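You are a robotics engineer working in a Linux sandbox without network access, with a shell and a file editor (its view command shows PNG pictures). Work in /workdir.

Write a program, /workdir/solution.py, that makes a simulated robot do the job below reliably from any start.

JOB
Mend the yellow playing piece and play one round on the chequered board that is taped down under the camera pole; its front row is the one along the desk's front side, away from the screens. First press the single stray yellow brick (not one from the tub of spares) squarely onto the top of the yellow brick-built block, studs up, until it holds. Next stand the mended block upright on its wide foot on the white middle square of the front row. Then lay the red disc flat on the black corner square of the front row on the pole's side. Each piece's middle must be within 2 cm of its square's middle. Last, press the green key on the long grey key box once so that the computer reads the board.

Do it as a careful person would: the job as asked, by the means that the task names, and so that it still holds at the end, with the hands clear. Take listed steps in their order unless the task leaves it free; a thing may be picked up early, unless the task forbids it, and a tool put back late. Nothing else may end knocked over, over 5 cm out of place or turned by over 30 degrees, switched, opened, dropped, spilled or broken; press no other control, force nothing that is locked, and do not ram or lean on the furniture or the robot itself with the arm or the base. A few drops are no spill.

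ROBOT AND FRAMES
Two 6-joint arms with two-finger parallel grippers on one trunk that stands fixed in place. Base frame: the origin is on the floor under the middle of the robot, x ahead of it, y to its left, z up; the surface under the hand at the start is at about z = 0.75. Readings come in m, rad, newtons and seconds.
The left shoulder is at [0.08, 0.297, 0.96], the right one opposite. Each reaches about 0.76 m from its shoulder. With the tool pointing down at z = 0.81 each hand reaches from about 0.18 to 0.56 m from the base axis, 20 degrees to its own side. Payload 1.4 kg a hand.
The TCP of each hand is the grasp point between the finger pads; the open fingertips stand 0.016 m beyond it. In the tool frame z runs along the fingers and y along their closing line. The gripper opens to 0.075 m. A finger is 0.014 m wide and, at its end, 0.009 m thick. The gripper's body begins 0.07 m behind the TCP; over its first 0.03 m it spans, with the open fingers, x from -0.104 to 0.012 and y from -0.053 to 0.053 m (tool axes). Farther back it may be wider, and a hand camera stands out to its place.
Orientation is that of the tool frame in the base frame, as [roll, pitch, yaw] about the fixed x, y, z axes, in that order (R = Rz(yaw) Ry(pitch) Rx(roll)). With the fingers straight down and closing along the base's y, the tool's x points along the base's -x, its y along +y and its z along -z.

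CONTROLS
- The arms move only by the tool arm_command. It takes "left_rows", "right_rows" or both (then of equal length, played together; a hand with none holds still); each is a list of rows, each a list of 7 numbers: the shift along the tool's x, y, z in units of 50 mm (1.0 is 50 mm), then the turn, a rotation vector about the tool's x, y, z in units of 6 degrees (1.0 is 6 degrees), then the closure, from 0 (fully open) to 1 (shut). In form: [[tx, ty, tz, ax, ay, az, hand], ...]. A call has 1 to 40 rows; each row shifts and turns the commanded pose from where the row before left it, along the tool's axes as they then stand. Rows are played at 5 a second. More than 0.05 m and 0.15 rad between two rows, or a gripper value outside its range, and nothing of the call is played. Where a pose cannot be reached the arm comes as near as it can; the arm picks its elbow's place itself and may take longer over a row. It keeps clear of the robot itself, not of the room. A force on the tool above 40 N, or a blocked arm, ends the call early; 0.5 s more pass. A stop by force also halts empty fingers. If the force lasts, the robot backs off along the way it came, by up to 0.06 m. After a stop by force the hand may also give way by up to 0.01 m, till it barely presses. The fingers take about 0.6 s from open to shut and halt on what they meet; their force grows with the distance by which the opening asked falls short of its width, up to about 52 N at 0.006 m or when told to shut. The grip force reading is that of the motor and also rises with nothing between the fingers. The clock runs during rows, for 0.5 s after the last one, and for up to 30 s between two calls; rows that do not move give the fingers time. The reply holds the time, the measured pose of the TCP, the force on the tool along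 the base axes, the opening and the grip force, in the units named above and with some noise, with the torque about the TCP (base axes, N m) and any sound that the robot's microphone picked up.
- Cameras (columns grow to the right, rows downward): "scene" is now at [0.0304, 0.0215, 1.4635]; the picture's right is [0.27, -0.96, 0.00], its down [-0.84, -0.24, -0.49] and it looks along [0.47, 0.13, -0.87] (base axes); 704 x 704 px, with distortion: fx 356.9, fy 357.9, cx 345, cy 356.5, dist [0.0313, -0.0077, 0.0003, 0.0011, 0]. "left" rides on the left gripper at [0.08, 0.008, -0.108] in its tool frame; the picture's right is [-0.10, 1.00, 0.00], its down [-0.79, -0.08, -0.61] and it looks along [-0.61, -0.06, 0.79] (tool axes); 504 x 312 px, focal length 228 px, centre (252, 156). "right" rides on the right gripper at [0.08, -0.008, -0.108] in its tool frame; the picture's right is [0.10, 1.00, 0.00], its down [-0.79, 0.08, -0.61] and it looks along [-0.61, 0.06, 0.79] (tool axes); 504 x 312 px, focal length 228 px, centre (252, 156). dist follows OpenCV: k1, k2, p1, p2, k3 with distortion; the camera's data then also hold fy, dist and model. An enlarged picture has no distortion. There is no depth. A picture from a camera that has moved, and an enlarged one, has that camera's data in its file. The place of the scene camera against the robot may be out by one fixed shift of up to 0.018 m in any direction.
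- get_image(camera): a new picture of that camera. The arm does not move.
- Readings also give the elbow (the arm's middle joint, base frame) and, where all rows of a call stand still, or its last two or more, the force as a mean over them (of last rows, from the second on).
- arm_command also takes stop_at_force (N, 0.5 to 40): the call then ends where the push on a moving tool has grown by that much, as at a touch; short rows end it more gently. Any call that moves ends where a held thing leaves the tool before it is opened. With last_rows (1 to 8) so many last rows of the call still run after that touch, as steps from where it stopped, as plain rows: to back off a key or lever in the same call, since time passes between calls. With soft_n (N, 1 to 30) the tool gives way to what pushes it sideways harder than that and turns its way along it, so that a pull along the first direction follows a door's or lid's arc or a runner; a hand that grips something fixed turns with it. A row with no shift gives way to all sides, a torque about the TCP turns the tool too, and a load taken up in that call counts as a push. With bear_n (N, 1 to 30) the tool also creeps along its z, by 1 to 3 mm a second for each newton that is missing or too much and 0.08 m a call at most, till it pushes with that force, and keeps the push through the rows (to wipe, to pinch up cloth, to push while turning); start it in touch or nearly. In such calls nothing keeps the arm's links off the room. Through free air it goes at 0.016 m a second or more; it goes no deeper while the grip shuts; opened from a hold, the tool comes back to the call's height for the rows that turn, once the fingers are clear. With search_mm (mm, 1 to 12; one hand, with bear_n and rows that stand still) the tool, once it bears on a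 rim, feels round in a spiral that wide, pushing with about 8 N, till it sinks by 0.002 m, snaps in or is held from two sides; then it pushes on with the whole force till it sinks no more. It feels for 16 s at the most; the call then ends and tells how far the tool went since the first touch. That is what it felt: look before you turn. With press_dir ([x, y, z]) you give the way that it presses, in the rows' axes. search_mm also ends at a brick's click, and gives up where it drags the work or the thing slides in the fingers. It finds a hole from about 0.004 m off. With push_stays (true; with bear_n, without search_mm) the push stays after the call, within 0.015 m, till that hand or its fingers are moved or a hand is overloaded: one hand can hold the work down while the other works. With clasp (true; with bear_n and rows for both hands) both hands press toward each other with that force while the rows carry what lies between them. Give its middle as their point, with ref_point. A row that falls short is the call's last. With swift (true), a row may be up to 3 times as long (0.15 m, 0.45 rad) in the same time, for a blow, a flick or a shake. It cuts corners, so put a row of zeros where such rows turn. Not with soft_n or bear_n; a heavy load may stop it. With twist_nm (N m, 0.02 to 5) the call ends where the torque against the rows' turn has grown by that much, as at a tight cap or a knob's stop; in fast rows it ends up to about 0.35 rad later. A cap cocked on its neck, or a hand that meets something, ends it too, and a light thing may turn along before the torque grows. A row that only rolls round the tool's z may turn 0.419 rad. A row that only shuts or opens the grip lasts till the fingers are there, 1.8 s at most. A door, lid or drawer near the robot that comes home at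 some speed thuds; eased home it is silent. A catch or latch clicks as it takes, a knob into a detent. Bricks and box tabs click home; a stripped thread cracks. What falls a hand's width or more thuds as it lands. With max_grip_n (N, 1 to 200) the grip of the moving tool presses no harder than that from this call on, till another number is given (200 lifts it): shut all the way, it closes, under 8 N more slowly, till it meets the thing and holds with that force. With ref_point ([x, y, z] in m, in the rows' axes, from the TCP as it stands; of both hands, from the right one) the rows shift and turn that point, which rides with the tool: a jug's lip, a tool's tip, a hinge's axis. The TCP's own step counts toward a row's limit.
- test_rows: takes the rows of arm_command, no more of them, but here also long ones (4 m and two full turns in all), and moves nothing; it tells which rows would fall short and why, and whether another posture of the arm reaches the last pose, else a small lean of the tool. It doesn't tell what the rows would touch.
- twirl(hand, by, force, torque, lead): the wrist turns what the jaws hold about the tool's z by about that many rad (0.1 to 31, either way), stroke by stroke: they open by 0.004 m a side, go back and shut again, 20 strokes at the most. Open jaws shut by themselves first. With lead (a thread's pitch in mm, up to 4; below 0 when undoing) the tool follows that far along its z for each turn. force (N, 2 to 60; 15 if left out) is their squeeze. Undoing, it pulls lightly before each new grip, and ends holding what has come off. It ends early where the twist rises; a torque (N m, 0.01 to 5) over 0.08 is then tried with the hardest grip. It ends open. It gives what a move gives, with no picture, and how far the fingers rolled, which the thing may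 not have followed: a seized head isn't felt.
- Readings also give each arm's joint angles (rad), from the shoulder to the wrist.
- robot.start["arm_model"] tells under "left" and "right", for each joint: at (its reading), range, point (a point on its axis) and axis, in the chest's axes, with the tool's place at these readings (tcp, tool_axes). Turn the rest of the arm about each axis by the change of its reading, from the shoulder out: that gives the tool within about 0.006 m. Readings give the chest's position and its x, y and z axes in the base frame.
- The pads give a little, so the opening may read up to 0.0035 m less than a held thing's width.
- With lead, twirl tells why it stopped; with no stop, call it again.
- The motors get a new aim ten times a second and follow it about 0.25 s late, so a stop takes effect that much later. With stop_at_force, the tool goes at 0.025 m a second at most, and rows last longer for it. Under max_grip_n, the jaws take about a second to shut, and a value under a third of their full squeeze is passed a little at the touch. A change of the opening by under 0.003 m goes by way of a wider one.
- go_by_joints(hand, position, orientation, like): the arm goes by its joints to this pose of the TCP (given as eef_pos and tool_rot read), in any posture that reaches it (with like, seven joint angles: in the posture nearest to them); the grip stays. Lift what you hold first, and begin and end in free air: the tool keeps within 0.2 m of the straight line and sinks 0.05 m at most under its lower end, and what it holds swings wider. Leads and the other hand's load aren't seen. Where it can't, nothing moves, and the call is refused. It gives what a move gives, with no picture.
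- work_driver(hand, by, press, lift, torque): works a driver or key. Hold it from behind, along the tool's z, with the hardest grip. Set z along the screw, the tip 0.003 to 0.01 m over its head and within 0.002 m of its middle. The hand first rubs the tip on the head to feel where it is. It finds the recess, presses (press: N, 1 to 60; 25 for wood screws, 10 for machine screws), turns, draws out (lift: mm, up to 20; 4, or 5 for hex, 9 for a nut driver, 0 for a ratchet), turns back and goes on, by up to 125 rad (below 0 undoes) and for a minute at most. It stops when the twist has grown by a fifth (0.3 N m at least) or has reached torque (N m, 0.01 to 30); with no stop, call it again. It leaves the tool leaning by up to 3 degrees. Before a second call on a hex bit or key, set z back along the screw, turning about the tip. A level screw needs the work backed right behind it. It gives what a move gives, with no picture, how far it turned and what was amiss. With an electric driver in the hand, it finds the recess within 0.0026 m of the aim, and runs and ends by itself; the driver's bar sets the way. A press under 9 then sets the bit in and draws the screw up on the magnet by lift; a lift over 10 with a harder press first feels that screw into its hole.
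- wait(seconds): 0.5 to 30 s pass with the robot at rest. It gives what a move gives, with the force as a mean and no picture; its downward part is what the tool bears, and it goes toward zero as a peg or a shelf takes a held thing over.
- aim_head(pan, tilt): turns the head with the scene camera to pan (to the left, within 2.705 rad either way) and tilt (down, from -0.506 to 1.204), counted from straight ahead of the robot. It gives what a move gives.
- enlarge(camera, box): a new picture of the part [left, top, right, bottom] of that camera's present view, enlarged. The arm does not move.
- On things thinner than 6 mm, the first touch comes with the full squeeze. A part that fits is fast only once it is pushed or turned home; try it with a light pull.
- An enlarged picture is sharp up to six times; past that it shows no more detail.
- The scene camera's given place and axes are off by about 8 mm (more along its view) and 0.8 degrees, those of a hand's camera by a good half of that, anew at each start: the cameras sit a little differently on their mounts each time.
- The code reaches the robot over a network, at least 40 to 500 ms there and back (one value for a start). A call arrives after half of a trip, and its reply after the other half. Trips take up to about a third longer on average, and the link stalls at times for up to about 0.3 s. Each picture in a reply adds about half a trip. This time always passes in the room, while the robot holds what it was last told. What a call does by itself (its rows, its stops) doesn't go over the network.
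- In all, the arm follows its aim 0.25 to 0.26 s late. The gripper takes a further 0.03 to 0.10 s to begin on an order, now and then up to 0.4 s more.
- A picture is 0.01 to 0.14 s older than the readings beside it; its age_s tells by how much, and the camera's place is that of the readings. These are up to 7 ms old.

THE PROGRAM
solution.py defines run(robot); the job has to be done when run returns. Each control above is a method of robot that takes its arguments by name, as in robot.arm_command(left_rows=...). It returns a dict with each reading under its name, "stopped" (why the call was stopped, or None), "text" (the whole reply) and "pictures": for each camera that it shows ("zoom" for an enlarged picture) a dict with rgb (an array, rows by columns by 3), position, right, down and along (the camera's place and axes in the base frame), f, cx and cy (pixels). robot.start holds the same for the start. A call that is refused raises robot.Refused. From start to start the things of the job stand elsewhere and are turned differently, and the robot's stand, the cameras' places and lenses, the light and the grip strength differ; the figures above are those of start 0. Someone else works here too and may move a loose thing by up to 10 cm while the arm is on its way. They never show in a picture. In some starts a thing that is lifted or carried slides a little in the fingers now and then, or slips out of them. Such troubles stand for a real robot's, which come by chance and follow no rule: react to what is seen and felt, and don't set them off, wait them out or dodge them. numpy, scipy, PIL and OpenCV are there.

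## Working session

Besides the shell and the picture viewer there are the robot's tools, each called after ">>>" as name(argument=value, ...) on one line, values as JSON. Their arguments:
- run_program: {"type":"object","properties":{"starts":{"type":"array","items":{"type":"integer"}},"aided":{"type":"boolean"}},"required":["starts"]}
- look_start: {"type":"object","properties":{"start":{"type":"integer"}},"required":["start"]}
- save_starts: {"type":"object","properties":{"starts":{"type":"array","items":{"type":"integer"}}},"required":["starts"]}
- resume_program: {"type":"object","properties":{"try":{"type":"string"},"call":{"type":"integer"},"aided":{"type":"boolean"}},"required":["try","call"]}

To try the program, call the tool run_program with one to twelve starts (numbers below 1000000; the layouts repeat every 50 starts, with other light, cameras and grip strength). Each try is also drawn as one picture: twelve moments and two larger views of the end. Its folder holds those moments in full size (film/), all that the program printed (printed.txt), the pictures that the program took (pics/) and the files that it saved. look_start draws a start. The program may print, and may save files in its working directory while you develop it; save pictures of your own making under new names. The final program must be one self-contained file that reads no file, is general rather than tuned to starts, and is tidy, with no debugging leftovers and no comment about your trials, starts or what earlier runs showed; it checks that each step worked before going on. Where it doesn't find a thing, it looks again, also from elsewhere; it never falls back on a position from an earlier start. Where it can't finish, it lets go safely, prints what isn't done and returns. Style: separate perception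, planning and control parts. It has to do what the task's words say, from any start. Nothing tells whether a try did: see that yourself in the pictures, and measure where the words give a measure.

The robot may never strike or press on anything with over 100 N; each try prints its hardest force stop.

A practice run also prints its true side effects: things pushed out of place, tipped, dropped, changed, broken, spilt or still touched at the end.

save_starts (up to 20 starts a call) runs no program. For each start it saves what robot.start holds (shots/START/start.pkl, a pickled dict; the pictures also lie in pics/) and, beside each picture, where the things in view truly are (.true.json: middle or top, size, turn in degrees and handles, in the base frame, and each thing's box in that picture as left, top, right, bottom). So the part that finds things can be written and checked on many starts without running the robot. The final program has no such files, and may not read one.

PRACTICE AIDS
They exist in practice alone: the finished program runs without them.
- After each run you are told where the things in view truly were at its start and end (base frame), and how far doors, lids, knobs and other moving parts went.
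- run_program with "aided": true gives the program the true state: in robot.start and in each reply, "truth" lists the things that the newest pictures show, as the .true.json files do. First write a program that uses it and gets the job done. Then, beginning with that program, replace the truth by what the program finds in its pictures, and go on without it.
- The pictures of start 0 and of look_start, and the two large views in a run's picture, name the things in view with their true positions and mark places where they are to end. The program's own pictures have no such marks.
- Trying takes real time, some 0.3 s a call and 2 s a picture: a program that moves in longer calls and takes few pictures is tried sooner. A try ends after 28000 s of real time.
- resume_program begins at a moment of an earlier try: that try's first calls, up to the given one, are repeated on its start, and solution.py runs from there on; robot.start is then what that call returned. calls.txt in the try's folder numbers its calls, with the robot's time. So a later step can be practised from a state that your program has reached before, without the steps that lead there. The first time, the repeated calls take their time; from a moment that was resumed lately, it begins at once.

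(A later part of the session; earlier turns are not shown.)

>>> run_program(starts=[179,180,181,183,184,185,186,187,188,189,190,191])

```text
start 179: the program ran to its end; ended at 296 s after 185 calls; force stops 0; side effects: none; picture: runs/058_start179/film.png
truly, at the start (base frame, m): middle brick middle [0.305, 0.049, 0.774], turned -67.0 degrees; block middle [0.298, 0.046, 0.755], turned -67.0 degrees; front centre square top [0.529, 0.163, 0.753], turned -90.0 degrees; disc middle [0.365, -0.055, 0.753], turned 123.0 degrees; front right square top [0.529, 0.105, 0.753], turned -90.0 degrees; read key middle [0.549, -0.144, 0.782], slid to -0.0 (shut 0.0, open 0.002); top brick middle [0.32, 0.23, 0.755], turned -90.0 degrees; lower brick middle [0.305, 0.049, 0.764], turned -67.0 degrees; foot brick middle [0.312, 0.052, 0.755], turned -67.0 degrees; hint key middle [0.549, -0.178, 0.781], slid to -0.0 (shut 0.0, open 0.002); new key middle [0.549, -0.212, 0.781], slid to -0.0 (shut 0.0, open 0.002); key box middle [0.545, -0.22, 0.765], turned -90.0 degrees; save key middle [0.549, -0.246, 0.781], slid to -0.0 (shut 0.0, open 0.002); level dial middle [0.547, -0.29, 0.788], turned to 0.0 degrees (shut 0.0, open 70.0); camera shutter middle [0.573, 0.141, 1.225], slid to 0.022 (shut 0.0, open 0.022); camera lead middle [0.709, -0.126, 1.079]
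truly, at the end (base frame, m): middle brick middle [0.525, 0.169, 0.777], turned 150.0 degrees; block middle [0.529, 0.175, 0.758], turned 150.0 degrees; front centre square top [0.529, 0.163, 0.753], turned -90.0 degrees; disc middle [0.529, 0.1, 0.756], turned 113.0 degrees; front right square top [0.529, 0.105, 0.753], turned -90.0 degrees; read key middle [0.549, -0.144, 0.782], slid to -0.0 (shut 0.0, open 0.002); level dial middle [0.547, -0.29, 0.788], turned to 0.0 degrees (shut 0.0, open 70.0); save key middle [0.549, -0.246, 0.781], slid to -0.0 (shut 0.0, open 0.002); white wire middle [0.55, 0.501, 0.754]; new key middle [0.549, -0.212, 0.781], slid to -0.0 (shut 0.0, open 0.002); piece tray middle [0.575, -0.435, 0.761], turned -90.0 degrees; key box middle [0.545, -0.22, 0.765], turned -90.0 degrees; top brick middle [0.525, 0.169, 0.787], turned 150.0 degrees; lower brick middle [0.525, 0.169, 0.768], turned 150.0 degrees; hint key middle [0.549, -0.178, 0.781], slid to -0.0 (shut 0.0, open 0.002); foot brick middle [0.521, 0.162, 0.758], turned 150.0 degrees
truly, parts that move: read key slides from 0 (shut) to 2 (open) mm: -0 at the start, -0 to 1.5 on the way, -0 at the end; hint key slides from 0 (shut) to 2 (open) mm: -0 at the start, -0 to -0 on the way, -0 at the end; new key slides from 0 (shut) to 2 (open) mm: -0 at the start, -0 to -0 on the way, -0 at the end; save key slides from 0 (shut) to 2 (open) mm: -0 at the start, -0 to -0 on the way, -0 at the end; level dial turns from 0 (shut) to 70 (open) degrees: 0 at the start, 0 to 0 on the way, 0 at the end; camera shutter slides from 0 (shut) to 22 (open) mm: 22 at the start, 22 to 22 on the way, 22 at the end
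t74 press<press_home snap 
t282 sink<tap click 
All steps are done.

start 180: the program ran to its end; ended at 299 s after 194 calls; force stops 0; side effects: none; picture: runs/058_start180/film.png
truly, at the start (base frame, m): middle brick middle [0.249, 0.027, 0.774], turned 37.0 degrees; block middle [0.254, 0.021, 0.755], turned 37.0 degrees; front centre square top [0.529, 0.113, 0.753], turned -90.0 degrees; disc middle [0.424, -0.05, 0.755], turned 170.0 degrees; front right square top [0.529, 0.055, 0.753], turned -90.0 degrees; read key middle [0.549, -0.194, 0.782], slid to -0.0 (shut 0.0, open 0.002); top brick middle [0.32, 0.18, 0.755], turned -90.0 degrees; lower brick middle [0.249, 0.027, 0.764], turned 37.0 degrees; foot brick middle [0.244, 0.033, 0.755], turned 37.0 degrees; hint key middle [0.549, -0.228, 0.781], slid to -0.0 (shut 0.0, open 0.002); new key middle [0.549, -0.262, 0.781], slid to -0.0 (shut 0.0, open 0.002); key box middle [0.545, -0.27, 0.765], turned -90.0 degrees; save key middle [0.549, -0.296, 0.781], slid to -0.0 (shut 0.0, open 0.002); camera shutter middle [0.573, 0.091, 1.225], slid to 0.022 (shut 0.0, open 0.022); level dial middle [0.547, -0.34, 0.788], turned to 0.0 degrees (shut 0.0, open 70.0); white wire middle [0.55, 0.451, 0.754]
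truly, at the end (base frame, m): middle brick middle [0.529, 0.117, 0.777], turned -45.0 degrees; block middle [0.523, 0.111, 0.758], turned -45.0 degrees; front centre square top [0.529, 0.113, 0.753], turned -90.0 degrees; disc middle [0.528, 0.051, 0.756], turned 156.0 degrees; front right square top [0.529, 0.055, 0.753], turned -90.0 degrees; read key middle [0.549, -0.194, 0.782], slid to -0.0 (shut 0.0, open 0.002); level dial middle [0.547, -0.34, 0.788], turned to 0.0 degrees (shut 0.0, open 70.0); save key middle [0.549, -0.296, 0.781], slid to -0.0 (shut 0.0, open 0.002); new key middle [0.549, -0.262, 0.781], slid to -0.0 (shut 0.0, open 0.002); white wire middle [0.55, 0.451, 0.754]; key box middle [0.545, -0.27, 0.765], turned -90.0 degrees; hint key middle [0.549, -0.228, 0.781], slid to -0.0 (shut 0.0, open 0.002); piece tray middle [0.575, -0.485, 0.761], turned -90.0 degrees; red wire middle [0.589, 0.468, 0.754]; top brick middle [0.529, 0.117, 0.787], turned 135.0 degrees; lower brick middle [0.529, 0.117, 0.768], turned -45.0 degrees
truly, parts that move: read key slides from 0 (shut) to 2 (open) mm: -0 at the start, -0 to 1.5 on the way, -0 at the end; hint key slides from 0 (shut) to 2 (open) mm: -0 at the start, -0 to -0 on the way, -0 at the end; new key slides from 0 (shut) to 2 (open) mm: -0 at the start, -0 to -0 on the way, -0 at the end; save key slides from 0 (shut) to 2 (open) mm: -0 at the start, -0 to -0 on the way, -0 at the end; camera shutter slides from 0 (shut) to 22 (open) mm: 22 at the start, 22 to 22 on the way, 22 at the end; level dial turns from 0 (shut) to 70 (open) degrees: 0 at the start, 0 to 0 on the way, 0 at the end; wide monitor power key slides from 0 (shut) to 2 (open) mm: -0 at the start, -0 to -0 on the way, -0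 at the end; upright monitor power key slides from 0 (shut) to 2 (open) mm: -0 at the start, -0 to -0 on the way, -0 at the end
t69 press<press_home snap 
t284 sink<tap click 
All steps are done.

start 181: the program ran to its end; ended at 381 s after 215 calls; force stops 0; side effects: none; picture: runs/058_start181/film.png
truly, at the start (base frame, m): middle brick middle [0.297, 0.075, 0.774], turned -15.0 degrees; block middle [0.295, 0.067, 0.755], turned -15.0 degrees; front centre square top [0.579, 0.163, 0.753], turned -90.0 degrees; disc middle [0.367, 0.033, 0.753], turned 46.0 degrees; front right square top [0.579, 0.105, 0.753], turned -90.0 degrees; read key middle [0.599, -0.144, 0.782], slid to -0.0 (shut 0.0, open 0.002); lower brick middle [0.297, 0.075, 0.764], turned -15.0 degrees; foot brick middle [0.299, 0.083, 0.755], turned -15.0 degrees; top brick middle [0.37, 0.23, 0.755], turned -90.0 degrees; hint key middle [0.599, -0.178, 0.781], slid to -0.0 (shut 0.0, open 0.002); camera shutter middle [0.623, 0.141, 1.225], slid to 0.022 (shut 0.0, open 0.022); new key middle [0.599, -0.212, 0.781], slid to -0.0 (shut 0.0, open 0.002); key box middle [0.595, -0.22, 0.765], turned -90.0 degrees; save key middle [0.599, -0.246, 0.781], slid to -0.0 (shut 0.0, open 0.002); level dial middle [0.597, -0.29, 0.788], turned to 0.0 degrees (shut 0.0, open 70.0)
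truly, at the end (base frame, m): middle brick middle [0.578, 0.164, 0.777], turned 75.0 degrees; block middle [0.585, 0.162, 0.758], turned 75.0 degrees; front centre square top [0.579, 0.163, 0.753], turned -90.0 degrees; disc middle [0.574, 0.103, 0.756], turned 31.0 degrees; front right square top [0.579, 0.105, 0.753], turned -90.0 degrees; read key middle [0.599, -0.144, 0.782], slid to -0.0 (shut 0.0, open 0.002); level dial middle [0.597, -0.29, 0.788], turned to 0.0 degrees (shut 0.0, open 70.0); save key middle [0.599, -0.246, 0.781], slid to -0.0 (shut 0.0, open 0.002); new key middle [0.599, -0.212, 0.781], slid to -0.0 (shut 0.0, open 0.002); key box middle [0.595, -0.22, 0.765], turned -90.0 degrees; white wire middle [0.6, 0.5, 0.754]; piece tray middle [0.625, -0.435, 0.761], turned -90.0 degrees; top brick middle [0.578, 0.164, 0.787], turned 75.0 degrees; hint key middle [0.599, -0.178, 0.781], slid to -0.0 (shut 0.0, open 0.002); foot brick middle [0.57, 0.167, 0.758], turned 75.0 degrees; lower brick middle [0.578, 0.164, 0.768], turned 75.0 degrees
truly, parts that move: read key slides from 0 (shut) to 2 (open) mm: -0 at the start, -0 to 1.5 on the way, -0 at the end; hint key slides from 0 (shut) to 2 (open) mm: -0 at the start, -0 to -0 on the way, -0 at the end; camera shutter slides from 0 (shut) to 22 (open) mm: 22 at the start, 22 to 22 on the way, 22 at the end; new key slides from 0 (shut) to 2 (open) mm: -0 at the start, -0 to -0 on the way, -0 at the end; save key slides from 0 (shut) to 2 (open) mm: -0 at the start, -0 to -0 on the way, -0 at the end; level dial turns from 0 (shut) to 70 (open) degrees: 0 at the start, 0 to 0 on the way, 0 at the end; upright monitor power key slides from 0 (shut) to 2 (open) mm: -0 at the start, -0 to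 -0 on the way, -0 at the end; brighter key slides from 0 (shut) to 2 (open) mm: -0 at the start, -0 to -0 on the way, -0 at the end
t133 press<press_home snap 
t364 sink<tap click 
All steps are done.

start 183: the program ran to its end; ended at 344 s after 188 calls; force stops 0; side effects: none; picture: runs/058_start183/film.png
truly, at the start (base frame, m): middle brick middle [0.261, 0.193, 0.774], turned 130.0 degrees; block middle [0.267, 0.198, 0.755], turned 130.0 degrees; front centre square top [0.529, 0.163, 0.753], turned -90.0 degrees; disc middle [0.254, -0.037, 0.753], turned 12.0 degrees; front right square top [0.529, 0.105, 0.753], turned -90.0 degrees; read key middle [0.549, -0.144, 0.782], slid to -0.0 (shut 0.0, open 0.002); lower brick middle [0.261, 0.193, 0.764], turned 130.0 degrees; foot brick middle [0.255, 0.188, 0.755], turned 130.0 degrees; top brick middle [0.32, 0.23, 0.755], turned -90.0 degrees; hint key middle [0.549, -0.178, 0.781], slid to -0.0 (shut 0.0, open 0.002); new key middle [0.549, -0.212, 0.781], slid to -0.0 (shut 0.0, open 0.002); camera shutter middle [0.573, 0.141, 1.225], slid to 0.022 (shut 0.0, open 0.022); key box middle [0.545, -0.22, 0.765], turned -90.0 degrees; save key middle [0.549, -0.246, 0.781], slid to -0.0 (shut 0.0, open 0.002)
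truly, at the end (base frame, m): middle brick middle [0.527, 0.167, 0.777], turned 59.0 degrees; block middle [0.534, 0.163, 0.758], turned 59.0 degrees; front centre square top [0.529, 0.163, 0.753], turned -90.0 degrees; disc middle [0.528, 0.101, 0.756], turned 51.0 degrees; front right square top [0.529, 0.105, 0.753], turned -90.0 degrees; read key middle [0.549, -0.144, 0.782], slid to -0.0 (shut 0.0, open 0.002); level dial middle [0.547, -0.29, 0.788], turned to 0.0 degrees (shut 0.0, open 70.0); save key middle [0.549, -0.246, 0.781], slid to -0.0 (shut 0.0, open 0.002); new key middle [0.549, -0.212, 0.781], slid to -0.0 (shut 0.0, open 0.002); key box middle [0.545, -0.22, 0.765], turned -90.0 degrees; white wire middle [0.55, 0.5, 0.754]; piece tray middle [0.575, -0.435, 0.761], turned -90.0 degrees; top brick middle [0.527, 0.167, 0.787], turned -121.0 degrees; hint key middle [0.549, -0.178, 0.781], slid to -0.0 (shut 0.0, open 0.002); foot brick middle [0.52, 0.172, 0.758], turned 59.0 degrees; lower brick middle [0.527, 0.167, 0.768], turned 59.0 degrees
truly, parts that move: read key slides from 0 (shut) to 2 (open) mm: -0 at the start, -0 to 1.5 on the way, -0 at the end; hint key slides from 0 (shut) to 2 (open) mm: -0 at the start, -0 to -0 on the way, -0 at the end; new key slides from 0 (shut) to 2 (open) mm: -0 at the start, -0 to -0 on the way, -0 at the end; camera shutter slides from 0 (shut) to 22 (open) mm: 22 at the start, 22 to 22 on the way, 22 at the end; save key slides from 0 (shut) to 2 (open) mm: -0 at the start, -0 to -0 on the way, -0 at the end; level dial turns from 0 (shut) to 70 (open) degrees: 0 at the start, 0 to 0 on the way, 0 at the end; upright monitor power key slides from 0 (shut) to 2 (open) mm: -0 at the start, -0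 to -0 on the way, -0 at the end; brighter key slides from 0 (shut) to 2 (open) mm: -0 at the start, -0 to -0 on the way, -0 at the end
t93 press<press_home snap 
t327 sink<tap click 
All steps are done.

start 184: the program ran to its end; ended at 747 s after 379 calls; force stops 0; side effects: none; picture: runs/058_start184/film.png
truly, at the start (base frame, m): middle brick middle [0.181, 0.087, 0.774], turned 115.0 degrees; block middle [0.188, 0.09, 0.755], turned 115.0 degrees; front centre square top [0.529, 0.163, 0.753], turned -90.0 degrees; disc middle [0.334, -0.024, 0.753], turned 127.0 degrees; front right square top [0.529, 0.105, 0.753], turned -90.0 degrees; read key middle [0.549, -0.144, 0.782], slid to -0.0 (shut 0.0, open 0.002); top brick middle [0.32, 0.23, 0.755], turned -90.0 degrees; hint key middle [0.549, -0.178, 0.781], slid to -0.0 (shut 0.0, open 0.002); camera shutter middle [0.573, 0.141, 1.225], slid to 0.022 (shut 0.0, open 0.022); new key middle [0.549, -0.212, 0.781], slid to -0.0 (shut 0.0, open 0.002); key box middle [0.545, -0.22, 0.765], turned -90.0 degrees; save key middle [0.549, -0.246, 0.781], slid to -0.0 (shut 0.0, open 0.002)
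truly, at the end (base frame, m): middle brick middle [0.525, 0.166, 0.777], turned -105.0 degrees; block middle [0.517, 0.168, 0.758], turned -105.0 degrees; front centre square top [0.529, 0.163, 0.753], turned -90.0 degrees; disc middle [0.527, 0.102, 0.756], turned 115.0 degrees; front right square top [0.529, 0.105, 0.753], turned -90.0 degrees; read key middle [0.549, -0.144, 0.782], slid to -0.0 (shut 0.0, open 0.002); level dial middle [0.547, -0.29, 0.788], turned to 0.0 degrees (shut 0.0, open 70.0); save key middle [0.549, -0.246, 0.781], slid to -0.0 (shut 0.0, open 0.002); new key middle [0.549, -0.212, 0.781], slid to -0.0 (shut 0.0, open 0.002); key box middle [0.545, -0.22, 0.765], turned -90.0 degrees; piece tray middle [0.575, -0.435, 0.761], turned -90.0 degrees; white wire middle [0.55, 0.5, 0.754]; top brick middle [0.525, 0.166, 0.787], turned 75.0 degrees; hint key middle [0.549, -0.178, 0.781], slid to -0.0 (shut 0.0, open 0.002); lower brick middle [0.525, 0.166, 0.768], turned -105.0 degrees; foot brick middle [0.533, 0.164, 0.758], turned -105.0 degrees
truly, parts that move: read key slides from 0 (shut) to 2 (open) mm: -0 at the start, -0 to 1.5 on the way, -0 at the end; hint key slides from 0 (shut) to 2 (open) mm: -0 at the start, -0 to -0 on the way, -0 at the end; camera shutter slides from 0 (shut) to 22 (open) mm: 22 at the start, 22 to 22 on the way, 22 at the end; new key slides from 0 (shut) to 2 (open) mm: -0 at the start, -0 to -0 on the way, -0 at the end; save key slides from 0 (shut) to 2 (open) mm: -0 at the start, -0 to -0 on the way, -0 at the end; level dial turns from 0 (shut) to 70 (open) degrees: 0 at the start, 0 to 0 on the way, 0 at the end; upright monitor power key slides from 0 (shut) to 2 (open) mm: -0 at the start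, -0 to -0 on the way, -0 at the end
Setback: the block is not where it was
Setback: the block is not where it was
Setback: the right arm cannot go there
Setback: the left arm cannot go there
Setback: the block is not where it was
Setback: the right arm cannot go there
Setback: the block is not where it was
Setback: the right arm cannot go there
t534 press<press_home snap 
t731 sink<tap click 
All steps are done.

start 185: the program ran to its end; ended at 330 s after 197 calls; force stops 0; side effects: none; picture: runs/058_start185/film.png
truly, at the start (base frame, m): middle brick middle [0.37, -0.028, 0.774], turned 84.0 degrees; block middle [0.378, -0.029, 0.755], turned 84.0 degrees; front centre square top [0.529, 0.113, 0.753], turned -90.0 degrees; disc middle [0.261, -0.201, 0.753], turned -72.0 degrees; front right square top [0.529, 0.055, 0.753], turned -90.0 degrees; read key middle [0.549, -0.194, 0.782], slid to -0.0 (shut 0.0, open 0.002); top brick middle [0.32, 0.18, 0.755], turned -90.0 degrees; lower brick middle [0.37, -0.028, 0.764], turned 84.0 degrees; foot brick middle [0.362, -0.027, 0.755], turned 84.0 degrees; hint key middle [0.549, -0.228, 0.781], slid to -0.0 (shut 0.0, open 0.002); new key middle [0.549, -0.262, 0.781], slid to -0.0 (shut 0.0, open 0.002); key box middle [0.545, -0.27, 0.765], turned -90.0 degrees; save key middle [0.549, -0.296, 0.781], slid to -0.0 (shut 0.0, open 0.002); camera shutter middle [0.573, 0.091, 1.225], slid to 0.022 (shut 0.0, open 0.022); level dial middle [0.547, -0.34, 0.788], turned to 0.0 degrees (shut 0.0, open 70.0); camera lead middle [0.709, -0.176, 1.079]
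truly, at the end (base frame, m): middle brick middle [0.53, 0.114, 0.777], turned 75.0 degrees; block middle [0.538, 0.112, 0.758], turned 75.0 degrees; front centre square top [0.529, 0.113, 0.753], turned -90.0 degrees; disc middle [0.53, 0.046, 0.756], turned -53.0 degrees; front right square top [0.529, 0.055, 0.753], turned -90.0 degrees; read key middle [0.549, -0.194, 0.782], slid to -0.0 (shut 0.0, open 0.002); level dial middle [0.547, -0.34, 0.788], turned to 0.0 degrees (shut 0.0, open 70.0); save key middle [0.549, -0.296, 0.781], slid to -0.0 (shut 0.0, open 0.002); new key middle [0.549, -0.262, 0.781], slid to -0.0 (shut 0.0, open 0.002); key box middle [0.545, -0.27, 0.765], turned -90.0 degrees; white wire middle [0.55, 0.45, 0.754]; hint key middle [0.549, -0.228, 0.781], slid to -0.0 (shut 0.0, open 0.002); piece tray middle [0.575, -0.485, 0.761], turned -90.0 degrees; red wire middle [0.589, 0.468, 0.754]; top brick middle [0.53, 0.114, 0.787], turned -105.0 degrees; foot brick middle [0.523, 0.116, 0.758], turned 75.0 degrees
truly, parts that move: read key slides from 0 (shut) to 2 (open) mm: -0 at the start, -0 to 1.5 on the way, -0 at the end; hint key slides from 0 (shut) to 2 (open) mm: -0 at the start, -0 to -0 on the way, -0 at the end; new key slides from 0 (shut) to 2 (open) mm: -0 at the start, -0 to -0 on the way, -0 at the end; save key slides from 0 (shut) to 2 (open) mm: -0 at the start, -0 to -0 on the way, -0 at the end; camera shutter slides from 0 (shut) to 22 (open) mm: 22 at the start, 22 to 22 on the way, 22 at the end; level dial turns from 0 (shut) to 70 (open) degrees: 0 at the start, 0 to 0 on the way, 0 at the end; wide monitor power key slides from 0 (shut) to 2 (open) mm: -0 at the start, -0 to -0 on the way, -0 at the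 end
t95 press<press_home snap 
t313 sink<tap click 
All steps are done.

start 186: the program ran to its end; ended at 301 s after 192 calls; force stops 0; side effects: none; picture: runs/058_start186/film.png
truly, at the start (base frame, m): middle brick middle [0.363, 0.143, 0.774], turned -117.0 degrees; block middle [0.356, 0.147, 0.755], turned -117.0 degrees; front centre square top [0.479, 0.163, 0.753], turned -90.0 degrees; disc middle [0.266, -0.168, 0.753], turned -67.0 degrees; front right square top [0.479, 0.105, 0.753], turned -90.0 degrees; read key middle [0.499, -0.144, 0.782], slid to -0.0 (shut 0.0, open 0.002); top brick middle [0.27, 0.23, 0.755], turned -90.0 degrees; lower brick middle [0.363, 0.143, 0.764], turned -117.0 degrees; foot brick middle [0.37, 0.139, 0.755], turned -117.0 degrees; camera shutter middle [0.523, 0.141, 1.225], slid to 0.022 (shut 0.0, open 0.022); hint key middle [0.499, -0.178, 0.781], slid to -0.0 (shut 0.0, open 0.002); new key middle [0.499, -0.212, 0.781], slid to -0.0 (shut 0.0, open 0.002); key box middle [0.495, -0.22, 0.765], turned -90.0 degrees; save key middle [0.499, -0.246, 0.781], slid to -0.0 (shut 0.0, open 0.002); level dial middle [0.497, -0.29, 0.788], turned to 0.0 degrees (shut 0.0, open 70.0); camera lead middle [0.659, -0.126, 1.079]
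truly, at the end (base frame, m): middle brick middle [0.475, 0.163, 0.777], turned -15.0 degrees; block middle [0.473, 0.155, 0.758], turned -15.0 degrees; front centre square top [0.479, 0.163, 0.753], turned -90.0 degrees; disc middle [0.477, 0.101, 0.756], turned -54.0 degrees; front right square top [0.479, 0.105, 0.753], turned -90.0 degrees; read key middle [0.499, -0.144, 0.782], slid to -0.0 (shut 0.0, open 0.002); level dial middle [0.497, -0.29, 0.788], turned to 0.0 degrees (shut 0.0, open 70.0); save key middle [0.499, -0.246, 0.781], slid to -0.0 (shut 0.0, open 0.002); white wire middle [0.5, 0.5, 0.754]; new key middle [0.499, -0.212, 0.781], slid to -0.0 (shut 0.0, open 0.002); piece tray middle [0.525, -0.435, 0.761], turned -90.0 degrees; key box middle [0.495, -0.22, 0.765], turned -90.0 degrees; top brick middle [0.475, 0.163, 0.787], turned -15.0 degrees; hint key middle [0.499, -0.178, 0.781], slid to -0.0 (shut 0.0, open 0.002); lower brick middle [0.475, 0.163, 0.768], turned -15.0 degrees; foot brick middle [0.477, 0.171, 0.758], turned -15.0 degrees
truly, parts that move: read key slides from 0 (shut) to 2 (open) mm: -0 at the start, -0 to 1.5 on the way, -0 at the end; camera shutter slides from 0 (shut) to 22 (open) mm: 22 at the start, 22 to 22 on the way, 22 at the end; hint key slides from 0 (shut) to 2 (open) mm: -0 at the start, -0 to -0 on the way, -0 at the end; new key slides from 0 (shut) to 2 (open) mm: -0 at the start, -0 to -0 on the way, -0 at the end; save key slides from 0 (shut) to 2 (open) mm: -0 at the start, -0 to -0 on the way, -0 at the end; level dial turns from 0 (shut) to 70 (open) degrees: 0 at the start, 0 to 0 on the way, 0 at the end; upright monitor power key slides from 0 (shut) to 2 (open) mm: -0 at the start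, -0 to -0 on the way, -0 at the end
t93 press<press_home snap 
t286 sink<tap click 
All steps are done.

start 187: the program ran to its end; ended at 342 s after 203 calls; force stops 0; side effects: none; picture: runs/058_start187/film.png
truly, at the start (base frame, m): middle brick middle [0.335, -0.061, 0.774], turned -168.0 degrees; block middle [0.333, -0.053, 0.755], turned -168.0 degrees; front centre square top [0.579, 0.113, 0.753], turned -90.0 degrees; disc middle [0.434, -0.011, 0.753], turned 59.0 degrees; front right square top [0.579, 0.055, 0.753], turned -90.0 degrees; read key middle [0.599, -0.194, 0.782], slid to -0.0 (shut 0.0, open 0.002); lower brick middle [0.335, -0.061, 0.764], turned -168.0 degrees; foot brick middle [0.337, -0.069, 0.755], turned -168.0 degrees; top brick middle [0.37, 0.18, 0.755], turned -90.0 degrees; hint key middle [0.599, -0.228, 0.781], slid to -0.0 (shut 0.0, open 0.002); new key middle [0.599, -0.262, 0.781], slid to -0.0 (shut 0.0, open 0.002); key box middle [0.595, -0.27, 0.765], turned -90.0 degrees; save key middle [0.599, -0.296, 0.781], slid to -0.0 (shut 0.0, open 0.002); level dial middle [0.597, -0.34, 0.788], turned to 0.0 degrees (shut 0.0, open 70.0); camera shutter middle [0.623, 0.091, 1.225], slid to 0.022 (shut 0.0, open 0.022); camera lead middle [0.759, -0.176, 1.079]
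truly, at the end (base frame, m): middle brick middle [0.577, 0.119, 0.777], turned -111.0 degrees; block middle [0.569, 0.122, 0.758], turned -111.0 degrees; front centre square top [0.579, 0.113, 0.753], turned -90.0 degrees; disc middle [0.587, 0.063, 0.756], turned -1.0 degrees; front right square top [0.579, 0.055, 0.753], turned -90.0 degrees; read key middle [0.599, -0.194, 0.782], slid to -0.0 (shut 0.0, open 0.002); level dial middle [0.597, -0.34, 0.788], turned to 0.0 degrees (shut 0.0, open 70.0); save key middle [0.599, -0.296, 0.781], slid to -0.0 (shut 0.0, open 0.002); new key middle [0.599, -0.262, 0.781], slid to -0.0 (shut 0.0, open 0.002); key box middle [0.595, -0.27, 0.765], turned -90.0 degrees; white wire middle [0.6, 0.45, 0.754]; hint key middle [0.599, -0.228, 0.781], slid to -0.0 (shut 0.0, open 0.002); piece tray middle [0.625, -0.485, 0.761], turned -90.0 degrees; red wire middle [0.639, 0.468, 0.754]
truly, parts that move: read key slides from 0 (shut) to 2 (open) mm: -0 at the start, -0 to 1.5 on the way, -0 at the end; hint key slides from 0 (shut) to 2 (open) mm: -0 at the start, -0 to -0 on the way, -0 at the end; new key slides from 0 (shut) to 2 (open) mm: -0 at the start, -0 to -0 on the way, -0 at the end; save key slides from 0 (shut) to 2 (open) mm: -0 at the start, -0 to -0 on the way, -0 at the end; level dial turns from 0 (shut) to 70 (open) degrees: 0 at the start, 0 to 0 on the way, 0 at the end; camera shutter slides from 0 (shut) to 22 (open) mm: 22 at the start, 22 to 22 on the way, 22 at the end
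t108 press<press_home snap 
t326 sink<tap click 
All steps are done.

start 188: the program ran to its end; ended at 312 s after 195 calls; force stops 0; side effects: none; picture: runs/058_start188/film.png
truly, at the start (base frame, m): middle brick middle [0.238, -0.006, 0.774], turned 56.0 degrees; block middle [0.245, -0.011, 0.755], turned 56.0 degrees; front centre square top [0.579, 0.063, 0.753], turned -90.0 degrees; disc middle [0.315, -0.265, 0.753], turned -82.0 degrees; front right square top [0.579, 0.005, 0.753], turned -90.0 degrees; read key middle [0.599, -0.244, 0.782], slid to -0.0 (shut 0.0, open 0.002); top brick middle [0.37, 0.13, 0.755], turned -90.0 degrees; lower brick middle [0.238, -0.006, 0.764], turned 56.0 degrees; foot brick middle [0.231, -0.002, 0.755], turned 56.0 degrees; hint key middle [0.599, -0.278, 0.781], slid to -0.0 (shut 0.0, open 0.002); new key middle [0.599, -0.312, 0.781], slid to -0.0 (shut 0.0, open 0.002); key box middle [0.595, -0.32, 0.765], turned -90.0 degrees; save key middle [0.599, -0.346, 0.781], slid to -0.0 (shut 0.0, open 0.002); level dial middle [0.597, -0.39, 0.788], turned to 0.0 degrees (shut 0.0, open 70.0); camera shutter middle [0.623, 0.041, 1.225], slid to 0.022 (shut 0.0, open 0.022); camera lead middle [0.759, -0.226, 1.079]
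truly, at the end (base frame, m): middle brick middle [0.579, 0.062, 0.777], turned 150.0 degrees; block middle [0.583, 0.069, 0.758], turned 150.0 degrees; front centre square top [0.579, 0.063, 0.753], turned -90.0 degrees; disc middle [0.583, 0.005, 0.756], turned -113.0 degrees; front right square top [0.579, 0.005, 0.753], turned -90.0 degrees; read key middle [0.599, -0.244, 0.782], slid to -0.0 (shut 0.0, open 0.002); level dial middle [0.597, -0.39, 0.788], turned to 0.0 degrees (shut 0.0, open 70.0); save key middle [0.599, -0.346, 0.781], slid to -0.0 (shut 0.0, open 0.002); new key middle [0.599, -0.312, 0.781], slid to -0.0 (shut 0.0, open 0.002); key box middle [0.595, -0.32, 0.765], turned -90.0 degrees; hint key middle [0.599, -0.278, 0.781], slid to -0.0 (shut 0.0, open 0.002); white wire middle [0.6, 0.4, 0.754]; red wire middle [0.639, 0.418, 0.754]; computer mouse middle [0.57, 0.635, 0.769], turned -82.0 degrees
truly, parts that move: read key slides from 0 (shut) to 2 (open) mm: -0 at the start, -0 to 1.5 on the way, -0 at the end; hint key slides from 0 (shut) to 2 (open) mm: -0 at the start, -0 to -0 on the way, -0 at the end; new key slides from 0 (shut) to 2 (open) mm: -0 at the start, -0 to -0 on the way, -0 at the end; save key slides from 0 (shut) to 2 (open) mm: -0 at the start, -0 to -0 on the way, -0 at the end; level dial turns from 0 (shut) to 70 (open) degrees: 0 at the start, 0 to 0 on the way, 0 at the end; camera shutter slides from 0 (shut) to 22 (open) mm: 22 at the start, 22 to 22 on the way, 22 at the end; upright monitor power key slides from 0 (shut) to 2 (open) mm: -0 at the start, -0 to -0 on the way, -0 at the end; wide monitor power key slides from 0 (shut) to 2 (open) mm: -0 at the start, -0 to -0 on the way, -0 at the end
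t87 press<press_home snap 
t296 sink<tap click 
All steps are done.

start 189: the program ran to its end; ended at 369 s after 201 calls; force stops 0; side effects: none; picture: runs/058_start189/film.png
truly, at the start (base frame, m): middle brick middle [0.276, 0.087, 0.774], turned -112.0 degrees; block middle [0.269, 0.09, 0.755], turned -112.0 degrees; front centre square top [0.579, 0.113, 0.753], turned -90.0 degrees; disc middle [0.401, -0.151, 0.753], turned 3.0 degrees; front right square top [0.579, 0.055, 0.753], turned -90.0 degrees; read key middle [0.599, -0.194, 0.782], slid to -0.0 (shut 0.0, open 0.002); top brick middle [0.37, 0.18, 0.755], turned -90.0 degrees; lower brick middle [0.276, 0.087, 0.764], turned -112.0 degrees; foot brick middle [0.283, 0.084, 0.755], turned -112.0 degrees; hint key middle [0.599, -0.228, 0.781], slid to -0.0 (shut 0.0, open 0.002); new key middle [0.599, -0.262, 0.781], slid to -0.0 (shut 0.0, open 0.002); key box middle [0.595, -0.27, 0.765], turned -90.0 degrees; save key middle [0.599, -0.296, 0.781], slid to -0.0 (shut 0.0, open 0.002); camera shutter middle [0.623, 0.091, 1.225], slid to 0.022 (shut 0.0, open 0.022); level dial middle [0.597, -0.34, 0.788], turned to 0.0 degrees (shut 0.0, open 70.0); white wire middle [0.6, 0.451, 0.754]
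truly, at the end (base frame, m): middle brick middle [0.582, 0.115, 0.777], turned -15.0 degrees; block middle [0.58, 0.108, 0.758], turned -15.0 degrees; front centre square top [0.579, 0.113, 0.753], turned -90.0 degrees; disc middle [0.588, 0.057, 0.756], turned -41.0 degrees; front right square top [0.579, 0.055, 0.753], turned -90.0 degrees; read key middle [0.599, -0.194, 0.782], slid to -0.0 (shut 0.0, open 0.002); level dial middle [0.597, -0.34, 0.788], turned to 0.0 degrees (shut 0.0, open 70.0); save key middle [0.599, -0.296, 0.781], slid to -0.0 (shut 0.0, open 0.002); new key middle [0.599, -0.262, 0.781], slid to -0.0 (shut 0.0, open 0.002); key box middle [0.595, -0.27, 0.765], turned -90.0 degrees; white wire middle [0.6, 0.451, 0.754]; hint key middle [0.599, -0.228, 0.781], slid to -0.0 (shut 0.0, open 0.002); piece tray middle [0.625, -0.485, 0.761], turned -90.0 degrees; red wire middle [0.639, 0.468, 0.754]
truly, parts that move: read key slides from 0 (shut) to 2 (open) mm: -0 at the start, -0 to 1.5 on the way, -0 at the end; hint key slides from 0 (shut) to 2 (open) mm: -0 at the start, -0 to -0 on the way, -0 at the end; new key slides from 0 (shut) to 2 (open) mm: -0 at the start, -0 to -0 on the way, -0 at the end; save key slides from 0 (shut) to 2 (open) mm: -0 at the start, -0 to -0 on the way, -0 at the end; camera shutter slides from 0 (shut) to 22 (open) mm: 22 at the start, 22 to 22 on the way, 22 at the end; level dial turns from 0 (shut) to 70 (open) degrees: 0 at the start, 0 to 0 on the way, 0 at the end; dimmer key slides from 0 (shut) to 2 (open) mm: -0 at the start, -0 to -0 on the way, -0 at the end; wide monitor power key slides from 0 (shut) to 2 (open) mm: -0 at the start, -0 to -0 on the way, -0 at the end
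t94 press<press_home snap 
t352 sink<tap click 
All steps are done.

start 190: the program ran to its end; ended at 396 s after 213 calls; force stops 0; side effects: none; picture: runs/058_start190/film.png
truly, at the start (base frame, m): middle brick middle [0.412, 0.024, 0.774], turned -75.0 degrees; block middle [0.404, 0.022, 0.755], turned -75.0 degrees; front centre square top [0.529, 0.113, 0.753], turned -90.0 degrees; disc middle [0.314, -0.091, 0.753], turned 74.0 degrees; front right square top [0.529, 0.055, 0.753], turned -90.0 degrees; read key middle [0.549, -0.194, 0.782], slid to -0.0 (shut 0.0, open 0.002); top brick middle [0.32, 0.18, 0.755], turned -90.0 degrees; lower brick middle [0.412, 0.024, 0.764], turned -75.0 degrees; hint key middle [0.549, -0.228, 0.781], slid to -0.0 (shut 0.0, open 0.002); new key middle [0.549, -0.262, 0.781], slid to -0.0 (shut 0.0, open 0.002); key box middle [0.545, -0.27, 0.765], turned -90.0 degrees; save key middle [0.549, -0.296, 0.781], slid to -0.0 (shut 0.0, open 0.002); camera shutter middle [0.573, 0.091, 1.225], slid to 0.022 (shut 0.0, open 0.022); level dial middle [0.547, -0.34, 0.788], turned to 0.0 degrees (shut 0.0, open 70.0); camera lead middle [0.709, -0.176, 1.079]
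truly, at the end (base frame, m): middle brick middle [0.529, 0.115, 0.777], turned -15.0 degrees; block middle [0.527, 0.107, 0.758], turned -15.0 degrees; front centre square top [0.529, 0.113, 0.753], turned -90.0 degrees; disc middle [0.531, 0.055, 0.756], turned 74.0 degrees; front right square top [0.529, 0.055, 0.753], turned -90.0 degrees; read key middle [0.549, -0.194, 0.782], slid to -0.0 (shut 0.0, open 0.002); level dial middle [0.547, -0.34, 0.788], turned to 0.0 degrees (shut 0.0, open 70.0); save key middle [0.549, -0.296, 0.781], slid to -0.0 (shut 0.0, open 0.002); new key middle [0.549, -0.262, 0.781], slid to -0.0 (shut 0.0, open 0.002); key box middle [0.545, -0.27, 0.765], turned -90.0 degrees; white wire middle [0.55, 0.45, 0.754]; hint key middle [0.549, -0.228, 0.781], slid to -0.0 (shut 0.0, open 0.002); piece tray middle [0.575, -0.485, 0.761], turned -90.0 degrees; red wire middle [0.589, 0.468, 0.754]; top brick middle [0.529, 0.115, 0.787], turned -15.0 degrees; lower brick middle [0.529, 0.115, 0.768], turned -15.0 degrees
truly, parts that move: read key slides from 0 (shut) to 2 (open) mm: -0 at the start, -0 to 1.5 on the way, -0 at the end; hint key slides from 0 (shut) to 2 (open) mm: -0 at the start, -0 to -0 on the way, -0 at the end; new key slides from 0 (shut) to 2 (open) mm: -0 at the start, -0 to -0 on the way, -0 at the end; save key slides from 0 (shut) to 2 (open) mm: -0 at the start, -0 to -0 on the way, -0 at the end; camera shutter slides from 0 (shut) to 22 (open) mm: 22 at the start, 22 to 22 on the way, 22 at the end; level dial turns from 0 (shut) to 70 (open) degrees: 0 at the start, 0 to 0 on the way, 0 at the end; upright monitor power key slides from 0 (shut) to 2 (open) mm: -0 at the start, -0 to -0 on the way, -0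 at the end
t95 press<press_home snap 
t246 descend<run_in  stopped in row 7 (left hand): the held thing left the tool; the commanded pose i
Setback: stopped in row 7 (left hand): the held thing left the tool; the commanded pose is now the measured one
t379 sink<tap click 
All steps are done.

start 191: the program ran to its end; ended at 295 s after 198 calls; force stops 0; side effects: none; picture: runs/058_start191/film.png
truly, at the start (base frame, m): middle brick middle [0.344, 0.124, 0.774], turned 134.0 degrees; block middle [0.35, 0.13, 0.755], turned 134.0 degrees; front centre square top [0.529, 0.113, 0.753], turned -90.0 degrees; disc middle [0.266, -0.148, 0.753], turned -159.0 degrees; front right square top [0.529, 0.055, 0.753], turned -90.0 degrees; read key middle [0.549, -0.194, 0.782], slid to -0.0 (shut 0.0, open 0.002); lower brick middle [0.344, 0.124, 0.764], turned 134.0 degrees; foot brick middle [0.338, 0.118, 0.755], turned 134.0 degrees; top brick middle [0.32, 0.18, 0.755], turned -90.0 degrees; camera shutter middle [0.573, 0.091, 1.225], slid to 0.022 (shut 0.0, open 0.022); hint key middle [0.549, -0.228, 0.781], slid to -0.0 (shut 0.0, open 0.002); new key middle [0.549, -0.262, 0.781], slid to -0.0 (shut 0.0, open 0.002); key box middle [0.545, -0.27, 0.765], turned -90.0 degrees; save key middle [0.549, -0.296, 0.781], slid to -0.0 (shut 0.0, open 0.002); level dial middle [0.547, -0.34, 0.788], turned to 0.0 degrees (shut 0.0, open 70.0); camera lead middle [0.709, -0.176, 1.079]
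truly, at the end (base frame, m): middle brick middle [0.53, 0.114, 0.777], turned 165.0 degrees; block middle [0.532, 0.121, 0.758], turned 165.0 degrees; front centre square top [0.529, 0.113, 0.753], turned -90.0 degrees; disc middle [0.527, 0.046, 0.756], turned -143.0 degrees; front right square top [0.529, 0.055, 0.753], turned -90.0 degrees; read key middle [0.549, -0.194, 0.782], slid to -0.0 (shut 0.0, open 0.002); level dial middle [0.547, -0.34, 0.788], turned to 0.0 degrees (shut 0.0, open 70.0); save key middle [0.549, -0.296, 0.781], slid to -0.0 (shut 0.0, open 0.002); new key middle [0.549, -0.262, 0.781], slid to -0.0 (shut 0.0, open 0.002); key box middle [0.545, -0.27, 0.765], turned -90.0 degrees; white wire middle [0.55, 0.45, 0.754]; hint key middle [0.549, -0.228, 0.781], slid to -0.0 (shut 0.0, open 0.002); piece tray middle [0.575, -0.485, 0.761], turned -90.0 degrees; red wire middle [0.589, 0.468, 0.754]; top brick middle [0.53, 0.114, 0.787], turned -15.0 degrees; lower brick middle [0.53, 0.114, 0.768], turned 165.0 degrees
truly, parts that move: read key slides from 0 (shut) to 2 (open) mm: -0 at the start, -0 to 1.5 on the way, -0 at the end; camera shutter slides from 0 (shut) to 22 (open) mm: 22 at the start, 22 to 22 on the way, 22 at the end; hint key slides from 0 (shut) to 2 (open) mm: -0 at the start, -0 to -0 on the way, -0 at the end; new key slides from 0 (shut) to 2 (open) mm: -0 at the start, -0 to -0 on the way, -0 at the end; save key slides from 0 (shut) to 2 (open) mm: -0 at the start, -0 to -0 on the way, -0 at the end; level dial turns from 0 (shut) to 70 (open) degrees: 0 at the start, 0 to 0 on the way, 0 at the end; wide monitor power key slides from 0 (shut) to 2 (open) mm: -0 at the start, -0 to -0 on the way, -0 at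 the end
t88 press<press_home snap 
t280 sink<tap click 
All steps are done.
```

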